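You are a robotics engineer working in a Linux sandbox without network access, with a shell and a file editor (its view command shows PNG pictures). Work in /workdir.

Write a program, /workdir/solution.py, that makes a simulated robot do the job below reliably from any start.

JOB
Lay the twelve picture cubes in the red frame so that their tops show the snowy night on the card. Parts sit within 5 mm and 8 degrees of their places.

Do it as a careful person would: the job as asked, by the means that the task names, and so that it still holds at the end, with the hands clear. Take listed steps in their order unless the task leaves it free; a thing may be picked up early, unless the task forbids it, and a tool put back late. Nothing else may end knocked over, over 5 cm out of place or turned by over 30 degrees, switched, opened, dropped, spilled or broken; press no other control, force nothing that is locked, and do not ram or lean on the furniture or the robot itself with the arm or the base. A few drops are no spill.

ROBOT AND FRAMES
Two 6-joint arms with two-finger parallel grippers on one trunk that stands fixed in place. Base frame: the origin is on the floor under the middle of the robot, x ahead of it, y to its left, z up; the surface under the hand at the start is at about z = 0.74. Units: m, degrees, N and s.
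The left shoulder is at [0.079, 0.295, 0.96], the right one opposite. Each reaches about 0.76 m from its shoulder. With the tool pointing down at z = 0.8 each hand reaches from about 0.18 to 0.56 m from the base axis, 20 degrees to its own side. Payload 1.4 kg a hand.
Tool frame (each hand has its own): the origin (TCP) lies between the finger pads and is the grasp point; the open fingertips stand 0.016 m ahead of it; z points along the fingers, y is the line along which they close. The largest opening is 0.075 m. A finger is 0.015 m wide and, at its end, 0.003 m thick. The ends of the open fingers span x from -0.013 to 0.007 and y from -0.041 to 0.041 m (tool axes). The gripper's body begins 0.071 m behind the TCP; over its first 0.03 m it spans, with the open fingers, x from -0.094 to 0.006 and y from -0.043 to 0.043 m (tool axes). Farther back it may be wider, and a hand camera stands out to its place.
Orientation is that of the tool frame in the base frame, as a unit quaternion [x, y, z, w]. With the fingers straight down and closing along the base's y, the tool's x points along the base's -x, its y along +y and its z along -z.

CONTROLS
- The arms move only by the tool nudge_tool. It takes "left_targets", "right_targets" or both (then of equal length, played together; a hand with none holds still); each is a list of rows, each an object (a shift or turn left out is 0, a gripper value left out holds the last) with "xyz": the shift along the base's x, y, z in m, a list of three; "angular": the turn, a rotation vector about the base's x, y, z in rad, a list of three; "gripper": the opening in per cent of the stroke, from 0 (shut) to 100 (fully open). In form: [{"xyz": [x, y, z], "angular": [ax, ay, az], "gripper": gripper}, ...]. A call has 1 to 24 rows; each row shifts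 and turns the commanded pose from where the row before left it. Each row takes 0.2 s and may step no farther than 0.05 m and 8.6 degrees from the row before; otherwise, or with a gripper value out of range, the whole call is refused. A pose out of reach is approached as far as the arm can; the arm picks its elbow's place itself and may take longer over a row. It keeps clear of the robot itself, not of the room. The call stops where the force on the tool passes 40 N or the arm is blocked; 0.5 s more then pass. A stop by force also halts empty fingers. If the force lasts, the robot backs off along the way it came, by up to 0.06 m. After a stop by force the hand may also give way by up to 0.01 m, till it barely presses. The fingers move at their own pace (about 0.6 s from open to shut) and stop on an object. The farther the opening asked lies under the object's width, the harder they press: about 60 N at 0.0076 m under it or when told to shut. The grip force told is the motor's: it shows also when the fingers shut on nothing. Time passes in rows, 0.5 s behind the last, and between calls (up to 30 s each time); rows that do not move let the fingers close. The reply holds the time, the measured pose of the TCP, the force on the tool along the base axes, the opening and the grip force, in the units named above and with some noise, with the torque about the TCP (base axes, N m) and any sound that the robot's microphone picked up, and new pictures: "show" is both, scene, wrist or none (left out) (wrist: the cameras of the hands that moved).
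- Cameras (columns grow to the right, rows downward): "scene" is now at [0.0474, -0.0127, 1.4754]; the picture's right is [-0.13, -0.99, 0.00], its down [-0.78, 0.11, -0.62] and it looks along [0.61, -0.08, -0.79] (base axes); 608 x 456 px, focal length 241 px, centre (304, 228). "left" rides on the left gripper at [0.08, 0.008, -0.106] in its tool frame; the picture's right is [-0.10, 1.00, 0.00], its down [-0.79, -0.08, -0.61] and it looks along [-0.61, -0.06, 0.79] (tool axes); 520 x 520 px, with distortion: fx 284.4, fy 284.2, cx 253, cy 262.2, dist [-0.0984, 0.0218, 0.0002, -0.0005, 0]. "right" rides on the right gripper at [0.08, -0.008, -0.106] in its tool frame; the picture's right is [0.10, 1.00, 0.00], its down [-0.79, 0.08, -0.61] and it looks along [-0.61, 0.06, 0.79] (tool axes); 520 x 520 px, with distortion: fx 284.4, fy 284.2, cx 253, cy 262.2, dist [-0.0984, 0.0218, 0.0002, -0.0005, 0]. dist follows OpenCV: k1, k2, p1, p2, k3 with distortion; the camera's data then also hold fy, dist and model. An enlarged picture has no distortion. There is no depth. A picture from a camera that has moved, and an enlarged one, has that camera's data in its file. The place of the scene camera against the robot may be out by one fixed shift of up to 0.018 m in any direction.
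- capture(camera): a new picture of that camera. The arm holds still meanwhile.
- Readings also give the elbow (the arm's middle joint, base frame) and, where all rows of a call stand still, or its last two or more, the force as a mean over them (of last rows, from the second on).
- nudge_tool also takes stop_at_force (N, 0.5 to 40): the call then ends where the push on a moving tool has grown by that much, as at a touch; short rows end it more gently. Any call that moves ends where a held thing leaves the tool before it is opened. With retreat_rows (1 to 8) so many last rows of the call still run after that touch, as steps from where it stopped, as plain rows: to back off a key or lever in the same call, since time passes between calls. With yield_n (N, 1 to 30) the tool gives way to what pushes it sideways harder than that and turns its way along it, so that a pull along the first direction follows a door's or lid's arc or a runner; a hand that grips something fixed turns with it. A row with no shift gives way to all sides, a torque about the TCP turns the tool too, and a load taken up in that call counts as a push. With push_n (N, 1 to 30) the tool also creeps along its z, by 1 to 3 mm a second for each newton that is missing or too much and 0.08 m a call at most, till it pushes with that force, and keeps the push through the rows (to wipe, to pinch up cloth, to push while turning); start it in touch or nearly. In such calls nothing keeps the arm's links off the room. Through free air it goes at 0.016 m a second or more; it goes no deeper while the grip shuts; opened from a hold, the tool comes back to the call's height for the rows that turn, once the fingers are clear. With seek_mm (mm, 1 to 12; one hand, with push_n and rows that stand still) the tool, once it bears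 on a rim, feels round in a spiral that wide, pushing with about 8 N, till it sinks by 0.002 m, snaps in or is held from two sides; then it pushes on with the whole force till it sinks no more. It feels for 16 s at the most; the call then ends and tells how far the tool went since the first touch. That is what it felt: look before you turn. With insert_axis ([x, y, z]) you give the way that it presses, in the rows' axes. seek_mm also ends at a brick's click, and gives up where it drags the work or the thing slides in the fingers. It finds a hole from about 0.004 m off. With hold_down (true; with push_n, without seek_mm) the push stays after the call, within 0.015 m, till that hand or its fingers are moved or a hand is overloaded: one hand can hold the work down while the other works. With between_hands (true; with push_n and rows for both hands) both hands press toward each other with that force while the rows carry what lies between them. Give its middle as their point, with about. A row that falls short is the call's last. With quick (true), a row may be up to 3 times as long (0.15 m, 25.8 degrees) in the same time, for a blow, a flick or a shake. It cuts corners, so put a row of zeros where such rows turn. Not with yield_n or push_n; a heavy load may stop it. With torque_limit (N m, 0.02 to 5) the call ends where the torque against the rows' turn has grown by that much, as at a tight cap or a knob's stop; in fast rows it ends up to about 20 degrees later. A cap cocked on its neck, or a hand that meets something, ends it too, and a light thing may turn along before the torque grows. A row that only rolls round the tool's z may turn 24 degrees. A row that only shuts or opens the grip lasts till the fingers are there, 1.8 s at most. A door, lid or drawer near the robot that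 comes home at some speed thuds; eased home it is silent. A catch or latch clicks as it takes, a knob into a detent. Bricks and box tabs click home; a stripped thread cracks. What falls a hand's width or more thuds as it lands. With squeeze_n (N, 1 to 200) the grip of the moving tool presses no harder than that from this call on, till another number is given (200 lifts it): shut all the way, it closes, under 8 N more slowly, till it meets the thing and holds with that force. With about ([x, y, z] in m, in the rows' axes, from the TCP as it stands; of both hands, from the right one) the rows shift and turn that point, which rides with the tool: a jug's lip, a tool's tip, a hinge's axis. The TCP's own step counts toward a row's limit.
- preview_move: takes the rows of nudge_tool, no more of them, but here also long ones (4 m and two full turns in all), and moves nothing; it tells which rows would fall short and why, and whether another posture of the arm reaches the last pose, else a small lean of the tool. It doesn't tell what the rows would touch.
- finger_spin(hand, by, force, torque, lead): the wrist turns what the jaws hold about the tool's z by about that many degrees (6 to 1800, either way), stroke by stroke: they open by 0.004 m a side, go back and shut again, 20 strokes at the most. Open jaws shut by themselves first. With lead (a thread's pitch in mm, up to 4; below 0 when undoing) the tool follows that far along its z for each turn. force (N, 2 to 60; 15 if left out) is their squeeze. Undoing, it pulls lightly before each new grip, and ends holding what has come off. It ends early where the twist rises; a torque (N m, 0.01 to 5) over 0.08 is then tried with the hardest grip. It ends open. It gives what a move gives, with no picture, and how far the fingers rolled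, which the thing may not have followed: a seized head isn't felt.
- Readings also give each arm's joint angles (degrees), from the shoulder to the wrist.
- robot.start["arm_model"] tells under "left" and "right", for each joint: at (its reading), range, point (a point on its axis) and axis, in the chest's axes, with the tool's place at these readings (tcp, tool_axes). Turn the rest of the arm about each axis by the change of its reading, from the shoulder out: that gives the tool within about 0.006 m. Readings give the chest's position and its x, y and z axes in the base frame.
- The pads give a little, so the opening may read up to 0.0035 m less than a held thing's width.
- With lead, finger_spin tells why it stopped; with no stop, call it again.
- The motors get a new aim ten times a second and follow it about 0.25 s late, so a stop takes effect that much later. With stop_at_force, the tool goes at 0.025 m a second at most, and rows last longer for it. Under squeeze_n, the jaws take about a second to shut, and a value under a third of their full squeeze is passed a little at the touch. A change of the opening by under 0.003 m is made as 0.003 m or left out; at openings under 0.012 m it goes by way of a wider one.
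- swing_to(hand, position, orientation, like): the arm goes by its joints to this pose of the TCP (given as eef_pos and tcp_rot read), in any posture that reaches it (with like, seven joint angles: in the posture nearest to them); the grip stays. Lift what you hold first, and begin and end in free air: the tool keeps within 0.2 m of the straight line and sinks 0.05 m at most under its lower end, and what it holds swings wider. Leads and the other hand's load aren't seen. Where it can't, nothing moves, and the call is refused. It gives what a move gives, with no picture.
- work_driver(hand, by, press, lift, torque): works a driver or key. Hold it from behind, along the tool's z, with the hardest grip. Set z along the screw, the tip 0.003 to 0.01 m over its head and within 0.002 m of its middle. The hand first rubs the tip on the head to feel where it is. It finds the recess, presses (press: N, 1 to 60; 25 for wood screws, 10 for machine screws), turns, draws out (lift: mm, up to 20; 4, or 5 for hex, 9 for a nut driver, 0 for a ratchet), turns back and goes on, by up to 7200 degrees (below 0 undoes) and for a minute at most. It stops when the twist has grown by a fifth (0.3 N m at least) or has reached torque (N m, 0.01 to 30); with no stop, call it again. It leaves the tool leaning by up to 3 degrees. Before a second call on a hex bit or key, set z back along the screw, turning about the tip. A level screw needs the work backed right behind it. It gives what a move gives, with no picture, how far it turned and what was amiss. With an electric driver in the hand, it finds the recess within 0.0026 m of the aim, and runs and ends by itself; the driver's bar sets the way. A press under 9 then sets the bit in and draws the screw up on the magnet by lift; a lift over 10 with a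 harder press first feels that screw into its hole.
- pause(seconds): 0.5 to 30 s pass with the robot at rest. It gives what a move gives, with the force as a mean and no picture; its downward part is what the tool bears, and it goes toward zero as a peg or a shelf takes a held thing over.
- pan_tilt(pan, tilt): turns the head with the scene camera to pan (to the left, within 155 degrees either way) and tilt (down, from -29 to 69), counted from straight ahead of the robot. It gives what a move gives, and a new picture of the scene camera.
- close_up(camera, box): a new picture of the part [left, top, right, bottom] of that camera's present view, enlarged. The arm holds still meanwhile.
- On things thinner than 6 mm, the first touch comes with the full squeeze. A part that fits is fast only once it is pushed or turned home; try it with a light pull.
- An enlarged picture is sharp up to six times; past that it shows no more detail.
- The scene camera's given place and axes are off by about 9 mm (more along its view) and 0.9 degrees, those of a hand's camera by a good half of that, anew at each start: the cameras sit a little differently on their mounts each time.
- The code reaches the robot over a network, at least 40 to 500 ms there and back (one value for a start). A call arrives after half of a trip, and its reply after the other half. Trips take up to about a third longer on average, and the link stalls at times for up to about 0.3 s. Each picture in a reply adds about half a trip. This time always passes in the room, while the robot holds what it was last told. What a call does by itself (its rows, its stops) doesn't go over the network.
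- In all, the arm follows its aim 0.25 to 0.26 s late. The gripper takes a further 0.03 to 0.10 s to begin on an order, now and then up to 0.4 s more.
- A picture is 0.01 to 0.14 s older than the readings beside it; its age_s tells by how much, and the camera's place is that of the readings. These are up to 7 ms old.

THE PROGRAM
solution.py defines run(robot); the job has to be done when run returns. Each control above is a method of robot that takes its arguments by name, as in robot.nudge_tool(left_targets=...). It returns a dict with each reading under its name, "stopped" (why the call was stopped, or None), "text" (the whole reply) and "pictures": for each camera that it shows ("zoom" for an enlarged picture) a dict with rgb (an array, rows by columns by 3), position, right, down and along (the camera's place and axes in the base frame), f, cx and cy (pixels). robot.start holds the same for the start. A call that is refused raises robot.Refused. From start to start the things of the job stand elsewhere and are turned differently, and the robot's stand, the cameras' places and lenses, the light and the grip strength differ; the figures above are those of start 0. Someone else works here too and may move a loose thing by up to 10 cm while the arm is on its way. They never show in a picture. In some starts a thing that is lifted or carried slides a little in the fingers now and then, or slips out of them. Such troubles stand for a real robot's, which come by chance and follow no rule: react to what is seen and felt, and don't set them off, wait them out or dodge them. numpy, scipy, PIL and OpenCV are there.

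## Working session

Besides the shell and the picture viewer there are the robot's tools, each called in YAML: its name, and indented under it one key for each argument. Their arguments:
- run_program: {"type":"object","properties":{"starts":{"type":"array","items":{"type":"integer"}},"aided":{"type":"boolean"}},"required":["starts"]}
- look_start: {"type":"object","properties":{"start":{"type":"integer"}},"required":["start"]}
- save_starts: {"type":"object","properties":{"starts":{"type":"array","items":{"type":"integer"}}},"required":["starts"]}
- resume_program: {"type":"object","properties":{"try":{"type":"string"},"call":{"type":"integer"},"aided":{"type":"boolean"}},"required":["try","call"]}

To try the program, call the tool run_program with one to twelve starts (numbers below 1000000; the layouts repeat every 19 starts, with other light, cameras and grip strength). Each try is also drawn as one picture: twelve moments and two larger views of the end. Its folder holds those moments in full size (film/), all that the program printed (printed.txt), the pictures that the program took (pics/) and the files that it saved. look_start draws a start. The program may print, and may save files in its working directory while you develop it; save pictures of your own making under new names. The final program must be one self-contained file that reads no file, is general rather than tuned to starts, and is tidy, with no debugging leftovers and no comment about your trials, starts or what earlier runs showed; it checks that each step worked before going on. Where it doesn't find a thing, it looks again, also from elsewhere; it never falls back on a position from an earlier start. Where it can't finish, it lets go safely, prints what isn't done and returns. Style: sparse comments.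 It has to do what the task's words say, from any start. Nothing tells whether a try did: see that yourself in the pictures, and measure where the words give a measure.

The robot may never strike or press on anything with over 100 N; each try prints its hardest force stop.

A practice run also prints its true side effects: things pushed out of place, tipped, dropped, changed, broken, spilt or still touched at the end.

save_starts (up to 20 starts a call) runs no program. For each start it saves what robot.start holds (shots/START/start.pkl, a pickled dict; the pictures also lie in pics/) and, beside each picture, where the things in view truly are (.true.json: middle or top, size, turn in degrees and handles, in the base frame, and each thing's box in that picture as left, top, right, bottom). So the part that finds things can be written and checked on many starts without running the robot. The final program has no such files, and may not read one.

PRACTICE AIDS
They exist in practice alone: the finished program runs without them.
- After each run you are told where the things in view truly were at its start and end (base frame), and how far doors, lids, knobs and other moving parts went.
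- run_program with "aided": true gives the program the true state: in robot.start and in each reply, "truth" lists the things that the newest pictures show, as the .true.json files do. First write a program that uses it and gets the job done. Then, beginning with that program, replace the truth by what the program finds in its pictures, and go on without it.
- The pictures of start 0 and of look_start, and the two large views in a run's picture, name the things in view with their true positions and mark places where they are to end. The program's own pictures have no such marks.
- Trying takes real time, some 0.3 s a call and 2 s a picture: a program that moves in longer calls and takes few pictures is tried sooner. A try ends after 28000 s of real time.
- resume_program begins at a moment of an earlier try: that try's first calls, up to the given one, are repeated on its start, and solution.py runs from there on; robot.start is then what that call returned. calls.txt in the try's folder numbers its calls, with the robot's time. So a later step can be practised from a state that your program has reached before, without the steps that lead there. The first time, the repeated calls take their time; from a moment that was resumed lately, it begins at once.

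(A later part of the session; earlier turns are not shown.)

run_program:
  starts: [1,2,10,13,14,17,18,28,99,102]
  aided: true

```text
start 1: the program ran to its end; ended at 1180 s after 375 calls; force stops 0; side effects: none; picture: runs/013_start1/film.png
truly, at the start (base frame, m): red cube frame middle [0.422, -0.089, 0.752], turned -4.0 degrees; picture cube middle [0.415, 0.038, 0.76], turned -115.0 degrees; picture cube middle [0.415, -0.372, 0.76], turned -99.0 degrees; picture cube middle [0.67, -0.072, 0.76], turned 122.0 degrees; picture cube middle [0.377, 0.313, 0.76], turned -6.0 degrees; picture cube middle [0.34, -0.31, 0.76], turned 5.0 degrees; picture cube middle [0.489, 0.059, 0.76], turned 161.0 degrees; picture cube middle [0.548, -0.273, 0.76], turned 4.0 degrees; picture cube middle [0.535, -0.384, 0.76], turned -93.0 degrees; picture cube middle [0.641, 0.118, 0.76], turned -96.0 degrees; picture cube middle [0.515, 0.229, 0.76], turned 149.0 degrees; picture cube middle [0.423, -0.23, 0.76], turned -143.0 degrees; picture cube middle [0.585, -0.183, 0.76], turned -12.0 degrees
truly, at the end (base frame, m): red cube frame middle [0.422, -0.089, 0.752], turned -4.0 degrees; picture cube middle [0.366, -0.045, 0.769], turned -5.0 degrees; picture cube middle [0.406, -0.048, 0.769], turned -4.0 degrees; picture cube middle [0.446, -0.052, 0.769], turned -4.0 degrees; picture cube middle [0.486, -0.054, 0.769], turned -4.0 degrees; picture cube middle [0.363, -0.086, 0.769], turned -4.0 degrees; picture cube middle [0.403, -0.089, 0.769], turned -4.0 degrees; picture cube middle [0.443, -0.092, 0.769], turned -4.0 degrees; picture cube middle [0.483, -0.095, 0.769], turned -4.0 degrees; picture cube middle [0.36, -0.125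, 0.769], turned -4.0 degrees; picture cube middle [0.4, -0.129, 0.769], turned -4.0 degrees; picture cube middle [0.44, -0.132, 0.769], turned -4.0 degrees; picture cube middle [0.48, -0.135, 0.769], turned -4.0 degrees
All twelve cubes lie in the frame and show the card.
troubles: [(71, 'FORCED'), (208, 'a cube is not where it was')] cpu 54

start 2: the program ran to its end; ended at 1050 s after 414 calls; force stops 0; side effects: none; picture: runs/013_start2/film.png
truly, at the start (base frame, m): red cube frame middle [0.473, -0.14, 0.752], turned -90.0 degrees; picture cube middle [0.418, 0.019, 0.76], turned 96.0 degrees; picture cube middle [0.3, -0.365, 0.76], turned -122.0 degrees; picture cube middle [0.595, -0.071, 0.76], turned -38.0 degrees; picture cube middle [0.455, 0.214, 0.76], turned -139.0 degrees; picture cube middle [0.501, -0.449, 0.76], turned 169.0 degrees; picture cube middle [0.541, 0.084, 0.76], turned 2.0 degrees; picture cube middle [0.577, -0.441, 0.76], turned -100.0 degrees; picture cube middle [0.428, -0.298, 0.76], turned -125.0 degrees; picture cube middle [0.458, 0.143, 0.76], turned -124.0 degrees; picture cube middle [0.488, 0.02, 0.76], turned 176.0 degrees; picture cube middle [0.312, -0.219, 0.76], turned 76.0 degrees; picture cube middle [0.426, -0.526, 0.76], turned 80.0 degrees
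truly, at the end (base frame, m): red cube frame middle [0.473, -0.14, 0.752], turned -90.0 degrees; picture cube middle [0.515, -0.081, 0.769], turned -90.0 degrees; picture cube middle [0.514, -0.122, 0.769], turned -90.0 degrees; picture cube middle [0.514, -0.162, 0.769], turned -90.0 degrees; picture cube middle [0.514, -0.202, 0.769], turned -90.0 degrees; picture cube middle [0.475, -0.082, 0.769], turned -90.0 degrees; picture cube middle [0.474, -0.122, 0.769], turned -90.0 degrees; picture cube middle [0.474, -0.162, 0.769], turned -90.0 degrees; picture cube middle [0.474, -0.202, 0.769], turned -90.0 degrees; picture cube middle [0.434, -0.082, 0.769], turned -90.0 degrees; picture cube middle [0.434, -0.122, 0.769], turned -90.0 degrees; picture cube middle [0.434, -0.162, 0.769], turned -90.0 degrees; picture cube middle [0.434, -0.202, 0.769], turned -90.0 degrees
All twelve cubes lie in the frame and show the card.
troubles: [(234, 'FORCED'), (301, 'FORCED'), (364, 'the held thing left the tool; the ')] cpu 74

start 10: the program ran to its end; ended at 1072 s after 360 calls; force stops 0; side effects: none; picture: runs/013_start10/film.png
truly, at the start (base frame, m): red cube frame middle [0.494, -0.129, 0.752], turned -102.0 degrees; picture cube middle [0.319, -0.148, 0.76], turned -94.0 degrees; picture cube middle [0.335, -0.405, 0.76], turned -98.0 degrees; picture cube middle [0.658, 0.295, 0.76], turned -57.0 degrees; picture cube middle [0.262, -0.083, 0.76], turned 13.0 degrees; picture cube middle [0.35, -0.27, 0.76], turned -121.0 degrees; picture cube middle [0.374, 0.356, 0.76], turned 139.0 degrees; picture cube middle [0.538, -0.308, 0.76], turned -4.0 degrees; picture cube middle [0.454, -0.372, 0.76], turned -72.0 degrees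; picture cube middle [0.485, 0.167, 0.76], turned -101.0 degrees; picture cube middle [0.371, 0.25, 0.76], turned -157.0 degrees; picture cube middle [0.589, -0.414, 0.76], turned 82.0 degrees; picture cube middle [0.331, -0.491, 0.76], turned -63.0 degrees
truly, at the end (base frame, m): red cube frame middle [0.494, -0.129, 0.752], turned -102.0 degrees; picture cube middle [0.547, -0.081, 0.769], turned -102.0 degrees; picture cube middle [0.538, -0.12, 0.769], turned -102.0 degrees; picture cube middle [0.53, -0.159, 0.769], turned -102.0 degrees; picture cube middle [0.521, -0.198, 0.769], turned -102.0 degrees; picture cube middle [0.508, -0.072, 0.769], turned -102.0 degrees; picture cube middle [0.499, -0.111, 0.769], turned -102.0 degrees; picture cube middle [0.491, -0.15, 0.769], turned -102.0 degrees; picture cube middle [0.482, -0.189, 0.769], turned -102.0 degrees; picture cube middle [0.468, -0.064, 0.769], turned -103.0 degrees; picture cube middle [0.46, -0.103, 0.769], turned -102.0 degrees; picture cube middle [0.45, -0.142, 0.769], turned -102.0 degrees; picture cube middle [0.442, -0.181, 0.769], turned -102.0 degrees
All twelve cubes lie in the frame and show the card.
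troubles: [(89, 'a cube is not where it was'), (123, 'FORCED')] cpu 71

start 13: the program ran to its end; ended at 1304 s after 498 calls; force stops 0; side effects: none; picture: runs/013_start13/film.png
truly, at the start (base frame, m): red cube frame middle [0.473, -0.09, 0.752], turned -90.0 degrees; picture cube middle [0.326, -0.174, 0.76], turned -18.0 degrees; picture cube middle [0.317, -0.356, 0.76], turned -88.0 degrees; picture cube middle [0.207, 0.135, 0.76], turned 38.0 degrees; picture cube middle [0.589, -0.068, 0.76], turned 166.0 degrees; picture cube middle [0.479, -0.457, 0.76], turned -161.0 degrees; picture cube middle [0.606, 0.155, 0.76], turned -43.0 degrees; picture cube middle [0.483, -0.239, 0.76], turned -165.0 degrees; picture cube middle [0.338, -0.285, 0.76], turned -120.0 degrees; picture cube middle [0.36, 0.136, 0.76], turned -130.0 degrees; picture cube middle [0.323, -0.067, 0.76], turned 73.0 degrees; picture cube middle [0.408, -0.418, 0.76], turned 141.0 degrees; picture cube middle [0.596, -0.176, 0.76], turned -87.0 degrees
truly, at the end (base frame, m): red cube frame middle [0.473, -0.09, 0.752], turned -90.0 degrees; picture cube middle [0.515, -0.031, 0.769], turned -90.0 degrees; picture cube middle [0.515, -0.072, 0.769], turned -90.0 degrees; picture cube middle [0.515, -0.112, 0.769], turned -90.0 degrees; picture cube middle [0.515, -0.152, 0.769], turned -90.0 degrees; picture cube middle [0.475, -0.032, 0.769], turned -90.0 degrees; picture cube middle [0.475, -0.072, 0.769], turned -90.0 degrees; picture cube middle [0.474, -0.112, 0.769], turned -90.0 degrees; picture cube middle [0.474, -0.152, 0.769], turned -90.0 degrees; picture cube middle [0.434, -0.031, 0.769], turned -90.0 degrees; picture cube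 middle [0.433, -0.072, 0.769], turned -90.0 degrees; picture cube middle [0.434, -0.112, 0.769], turned -90.0 degrees; picture cube middle [0.433, -0.152, 0.769], turned -90.0 degrees
All twelve cubes lie in the frame and show the card.
troubles: [(61, 'FORCED'), (139, 'a cube is not where it was'), (166, 'FORCED'), (198, 'FORCED')] cpu 95

start 14: the program ran to its end; ended at 1180 s after 449 calls; force stops 0; side effects: none; picture: runs/013_start14/film.png
truly, at the start (base frame, m): red cube frame middle [0.507, -0.097, 0.752], turned 168.0 degrees; picture cube middle [0.574, 0.058, 0.76], turned -60.0 degrees; picture cube middle [0.323, -0.385, 0.76], turned -66.0 degrees; picture cube middle [0.638, 0.259, 0.76], turned -8.0 degrees; picture cube middle [0.351, 0.185, 0.76], turned 79.0 degrees; picture cube middle [0.593, -0.361, 0.76], turned -81.0 degrees; picture cube middle [0.474, -0.279, 0.76], turned -83.0 degrees; picture cube middle [0.36, -0.261, 0.76], turned -111.0 degrees; picture cube middle [0.465, -0.368, 0.76], turned -69.0 degrees; picture cube middle [0.356, 0.068, 0.76], turned -112.0 degrees; picture cube middle [0.498, 0.163, 0.76], turned -37.0 degrees; picture cube middle [0.313, -0.007, 0.76], turned 171.0 degrees; picture cube middle [0.499, 0.065, 0.76], turned -171.0 degrees
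truly, at the end (base frame, m): red cube frame middle [0.508, -0.098, 0.752], turned 168.0 degrees; picture cube middle [0.559, -0.151, 0.769], turned 168.0 degrees; picture cube middle [0.52, -0.143, 0.769], turned 168.0 degrees; picture cube middle [0.481, -0.134, 0.769], turned 168.0 degrees; picture cube middle [0.442, -0.126, 0.769], turned 168.0 degrees; picture cube middle [0.568, -0.112, 0.769], turned 168.0 degrees; picture cube middle [0.529, -0.104, 0.769], turned 168.0 degrees; picture cube middle [0.489, -0.095, 0.769], turned 168.0 degrees; picture cube middle [0.449, -0.087, 0.769], turned 168.0 degrees; picture cube middle [0.576, -0.071, 0.769], turned 168.0 degrees; picture cube middle [0.537, -0.064, 0.769], turned 168.0 degrees; picture cube middle [0.498, -0.056, 0.769], turned 168.0 degrees; picture cube middle [0.458, -0.047, 0.769], turned 168.0 degrees
All twelve cubes lie in the frame and show the card.
troubles: [(70, 'FORCED'), (189, 'FORCED')] cpu 88

start 17: the program ran to its end; ended at 1327 s after 519 calls; force stops 0; side effects: none; picture: runs/013_start17/film.png
truly, at the start (base frame, m): red cube frame middle [0.542, -0.118, 0.752], turned 94.0 degrees; picture cube middle [0.469, 0.1, 0.76], turned 120.0 degrees; picture cube middle [0.421, -0.407, 0.76], turned -76.0 degrees; picture cube middle [0.546, 0.076, 0.76], turned -150.0 degrees; picture cube middle [0.639, 0.157, 0.76], turned 111.0 degrees; picture cube middle [0.408, -0.145, 0.76], turned 86.0 degrees; picture cube middle [0.399, -0.062, 0.76], turned 95.0 degrees; picture cube middle [0.652, -0.443, 0.76], turned 80.0 degrees; picture cube middle [0.5, -0.29, 0.76], turned -58.0 degrees; picture cube middle [0.502, 0.198, 0.76], turned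 -63.0 degrees; picture cube middle [0.636, 0.338, 0.76], turned -86.0 degrees; picture cube middle [0.752, -0.28, 0.76], turned -122.0 degrees; picture cube middle [0.288, -0.18, 0.76], turned -40.0 degrees
truly, at the end (base frame, m): red cube frame middle [0.542, -0.118, 0.752], turned 94.0 degrees; picture cube middle [0.507, -0.182, 0.769], turned 94.0 degrees; picture cube middle [0.503, -0.142, 0.769], turned 94.0 degrees; picture cube middle [0.502, -0.102, 0.769], turned 94.0 degrees; picture cube middle [0.499, -0.062, 0.769], turned 94.0 degrees; picture cube middle [0.547, -0.18, 0.769], turned 94.0 degrees; picture cube middle [0.543, -0.14, 0.769], turned 94.0 degrees; picture cube middle [0.542, -0.1, 0.769], turned 94.0 degrees; picture cube middle [0.539, -0.059, 0.769], turned 94.0 degrees; picture cube middle [0.587, -0.177, 0.769], turned 94.0 degrees; picture cube middle [0.584, -0.137, 0.769], turned 94.0 degrees; picture cube middle [0.582, -0.097, 0.769], turned 94.0 degrees; picture cube middle [0.579, -0.057, 0.769], turned 94.0 degrees
All twelve cubes lie in the frame and show the card.
troubles: [(69, 'FORCED'), (131, 'the held thing left the tool; the '), (251, 'FORCED'), (289, 'FORCED')] cpu 108

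start 18: the program ran to its end; ended at 1404 s after 482 calls; force stops 0; side effects: none; picture: runs/013_start18/film.png
truly, at the start (base frame, m): red cube frame middle [0.491, -0.11, 0.752], turned -87.0 degrees; picture cube middle [0.322, -0.133, 0.76], turned 123.0 degrees; picture cube middle [0.451, -0.471, 0.76], turned -133.0 degrees; picture cube middle [0.571, 0.356, 0.76], turned -43.0 degrees; picture cube middle [0.521, 0.105, 0.76], turned -101.0 degrees; picture cube middle [0.332, -0.457, 0.76], turned -87.0 degrees; picture cube middle [0.502, 0.224, 0.76], turned -69.0 degrees; picture cube middle [0.586, -0.402, 0.76], turned -13.0 degrees; picture cube middle [0.442, -0.367, 0.76], turned -78.0 degrees; picture cube middle [0.44, 0.091, 0.76], turned -123.0 degrees; picture cube middle [0.229, 0.117, 0.76], turned 160.0 degrees; picture cube middle [0.649, -0.21, 0.76], turned -71.0 degrees; picture cube middle [0.383, -0.267, 0.76], turned 12.0 degrees
truly, at the end (base frame, m): red cube frame middle [0.491, -0.11, 0.752], turned -87.0 degrees; picture cube middle [0.529, -0.049, 0.769], turned -87.0 degrees; picture cube middle [0.531, -0.089, 0.769], turned -87.0 degrees; picture cube middle [0.533, -0.129, 0.769], turned -87.0 degrees; picture cube middle [0.536, -0.169, 0.769], turned -87.0 degrees; picture cube middle [0.489, -0.051, 0.769], turned -87.0 degrees; picture cube middle [0.491, -0.092, 0.769], turned -87.0 degrees; picture cube middle [0.493, -0.132, 0.769], turned -87.0 degrees; picture cube middle [0.496, -0.172, 0.769], turned -87.0 degrees; picture cube middle [0.449, -0.054, 0.769], turned -86.0 degrees; picture cube middle [0.451, -0.094, 0.769], turned -87.0 degrees; picture cube middle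 [0.453, -0.134, 0.769], turned -87.0 degrees; picture cube middle [0.453, -0.174, 0.769], turned -87.0 degrees
All twelve cubes lie in the frame and show the card.
troubles: [(68, 'FORCED'), (130, 'a cube is not where it was'), (156, 'FORCED'), (223, 'FORCED')] cpu 93

start 28: the program ran to its end; ended at 929 s after 311 calls; force stops 0; side effects: none; picture: runs/013_start28/film.png
truly, at the start (base frame, m): red cube frame middle [0.405, -0.026, 0.752], turned 172.0 degrees; picture cube middle [0.64, -0.043, 0.76], turned -32.0 degrees; picture cube middle [0.555, -0.356, 0.76], turned -117.0 degrees; picture cube middle [0.616, 0.354, 0.76], turned 157.0 degrees; picture cube middle [0.511, 0.383, 0.76], turned 31.0 degrees; picture cube middle [0.309, -0.154, 0.76], turned 169.0 degrees; picture cube middle [0.354, 0.402, 0.76], turned -13.0 degrees; picture cube middle [0.57, -0.231, 0.76], turned -119.0 degrees; picture cube middle [0.481, -0.213, 0.76], turned -58.0 degrees; picture cube middle [0.492, 0.165, 0.76], turned -115.0 degrees; picture cube middle [0.272, 0.187, 0.76], turned 169.0 degrees; picture cube middle [0.611, 0.128, 0.76], turned 175.0 degrees; picture cube middle [0.619, 0.054, 0.76], turned 49.0 degrees
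truly, at the end (base frame, m): red cube frame middle [0.405, -0.026, 0.752], turned 172.0 degrees; picture cube middle [0.461, -0.073, 0.769], turned 172.0 degrees; picture cube middle [0.421, -0.068, 0.769], turned 172.0 degrees; picture cube middle [0.382, -0.063, 0.769], turned 172.0 degrees; picture cube middle [0.341, -0.057, 0.769], turned 172.0 degrees; picture cube middle [0.466, -0.033, 0.769], turned 172.0 degrees; picture cube middle [0.427, -0.028, 0.769], turned 172.0 degrees; picture cube middle [0.387, -0.022, 0.769], turned 172.0 degrees; picture cube middle [0.347, -0.017, 0.769], turned 172.0 degrees; picture cube middle [0.472, 0.006, 0.769], turned 172.0 degrees; picture cube middle [0.432, 0.012, 0.769], turned 172.0 degrees; picture cube middle [0.393, 0.017, 0.769], turned 172.0 degrees; picture cube middle [0.35, 0.023, 0.769], turned 172.0 degrees
All twelve cubes lie in the frame and show the card.
troubles: [] cpu 36

start 99: the program ran to its end; ended at 1163 s after 397 calls; force stops 0; side effects: none; picture: runs/013_start99/film.png
truly, at the start (base frame, m): red cube frame middle [0.483, -0.101, 0.752], turned 35.0 degrees; picture cube middle [0.548, 0.172, 0.76], turned 6.0 degrees; picture cube middle [0.488, -0.465, 0.76], turned -93.0 degrees; picture cube middle [0.342, 0.243, 0.76], turned 50.0 degrees; picture cube middle [0.463, 0.064, 0.76], turned 115.0 degrees; picture cube middle [0.25, -0.268, 0.76], turned 14.0 degrees; picture cube middle [0.502, 0.366, 0.76], turned 165.0 degrees; picture cube middle [0.544, -0.553, 0.76], turned 42.0 degrees; picture cube middle [0.327, -0.293, 0.76], turned -75.0 degrees; picture cube middle [0.347, 0.098, 0.76], turned -111.0 degrees; picture cube middle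 [0.65, 0.153, 0.76], turned -74.0 degrees; picture cube middle [0.639, -0.4, 0.76], turned -83.0 degrees; picture cube middle [0.478, -0.294, 0.76], turned 57.0 degrees
truly, at the end (base frame, m): red cube frame middle [0.484, -0.101, 0.752], turned 35.0 degrees; picture cube middle [0.414, -0.103, 0.769], turned 35.0 degrees; picture cube middle [0.447, -0.08, 0.769], turned 35.0 degrees; picture cube middle [0.479, -0.057, 0.769], turned 35.0 degrees; picture cube middle [0.512, -0.034, 0.769], turned 35.0 degrees; picture cube middle [0.436, -0.137, 0.769], turned 35.0 degrees; picture cube middle [0.47, -0.113, 0.769], turned 35.0 degrees; picture cube middle [0.503, -0.09, 0.769], turned 35.0 degrees; picture cube middle [0.535, -0.067, 0.769], turned 35.0 degrees; picture cube middle [0.459, -0.169, 0.769], turned 35.0 degrees; picture cube middle [0.493, -0.146, 0.769], turned 35.0 degrees; picture cube middle [0.526, -0.122, 0.769], turned 35.0 degrees; picture cube middle [0.559, -0.099, 0.769], turned 35.0 degrees
All twelve cubes lie in the frame and show the card.
troubles: [(195, 'FORCED'), (344, 'the cube does not go down into the')] cpu 63

start 102: the program ran to its end; ended at 1665 s after 616 calls; force stops 0; side effects: none; picture: runs/013_start102/film.png
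truly, at the start (base frame, m): red cube frame middle [0.503, -0.201, 0.752], turned -176.0 degrees; picture cube middle [0.429, 0.163, 0.76], turned -165.0 degrees; picture cube middle [0.449, -0.569, 0.76], turned -101.0 degrees; picture cube middle [0.531, -0.074, 0.76], turned -32.0 degrees; picture cube middle [0.536, 0.124, 0.76], turned -75.0 degrees; picture cube middle [0.612, -0.544, 0.76], turned -24.0 degrees; picture cube middle [0.351, -0.045, 0.76], turned 96.0 degrees; picture cube middle [0.315, -0.302, 0.76], turned -90.0 degrees; picture cube middle [0.349, -0.387, 0.76], turned -64.0 degrees; picture cube middle [0.539, 0.0, 0.76], turned -113.0 degrees; picture cube middle [0.465, 0.023, 0.76], turned -69.0 degrees; picture cube middle [0.626, -0.402, 0.76], turned 110.0 degrees; picture cube middle [0.481, -0.427, 0.76], turned -92.0 degrees
truly, at the end (base frame, m): red cube frame middle [0.503, -0.201, 0.752], turned -176.0 degrees; picture cube middle [0.567, -0.239, 0.769], turned -176.0 degrees; picture cube middle [0.527, -0.241, 0.769], turned -176.0 degrees; picture cube middle [0.487, -0.244, 0.769], turned -176.0 degrees; picture cube middle [0.447, -0.246, 0.769], turned -177.0 degrees; picture cube middle [0.564, -0.199, 0.769], turned -176.0 degrees; picture cube middle [0.524, -0.202, 0.769], turned -176.0 degrees; picture cube middle [0.484, -0.204, 0.769], turned -177.0 degrees; picture cube middle [0.444, -0.206, 0.769], turned -177.0 degrees; picture cube middle [0.562, -0.159, 0.769], turned -176.0 degrees; picture cube middle [0.522, -0.161, 0.769], turned -176.0 degrees; picture cube middle [0.482, -0.164, 0.769], turned -176.0 degrees; picture cube middle [0.442, -0.166, 0.769], turned -176.0 degrees
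All twelve cubes lie in the frame and show the card.
troubles: [(68, 'FORCED'), (148, 'FORCED'), (191, 'a cube is not where it was'), (212, 'a cube is not where it was'), (233, 'a cube is not where it was'), (288, 'FORCED'), (436, 'a cube is not where it was'), (456, 'a cube is not where it was'), (476, 'a cube is not where it was')] cpu 151
```

```bash
cd /workdir && ls && wc -l src/*.py && cat build.py && ls runs | tail -20
```

```text
build.py
cal.pkl
cal2.pkl
cal3.pkl
devlib.py
ed.py
fr.py
mont.py
montage.py
pics
replay.py
runs
shots
show.py
slips.py
sol011.py
solution.py
src
start0
t1.py
t10.py
t11.py
t12.py
t13.py
t14.py
t15.py
t16.py
t17.py
t18.py
t19.py
t2.py
t20.py
t21.py
t22.py
t23.py
t24.py
t25.py
t26.py
t27.py
t28.py
t29.py
t3.py
t30.py
t31.py
t32.py
t33.py
t34.py
t35.py
t36.py
t37.py
t38.py
t39.py
t4.py
t40.py
t41.py
t42.py
t43.py
t5.py
t6.py
t7.py
t8.py
t9.py
v
   163 src/a_geom.py
   561 src/b_vision.py
   183 src/c_arm.py
   251 src/d_plan.py
    35 src/e1.py
    47 src/e2.py
   706 src/e_task.py
    86 src/kin0.py
    20 src/x1.py
    25 src/x2.py
    29 src/x_drop.py
    13 src/x_force.py
    34 src/z_dev.py
  2153 total
import sys,re
parts=['a_geom','b_vision','c_arm','d_plan','e_task']
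s=''.join(open(f'/workdir/src/{p}.py').read() for p in parts)
if 'final' in sys.argv: s=''.join(l for l in s.splitlines(True) if not l.rstrip().endswith('#dev'))
else: s+=open('/workdir/src/z_dev.py').read()
compile(s,'solution.py','exec')
open('/workdir/solution.py','w').write(s);print(len(s.splitlines()),'lines')
012_start10
012_start13
012_start14
012_start15
012_start16
012_start17
012_start18
012_start2
012_start28
012_start5
013_start1
013_start10
013_start102
013_start13
013_start14
013_start17
013_start18
013_start2
013_start28
013_start99
```

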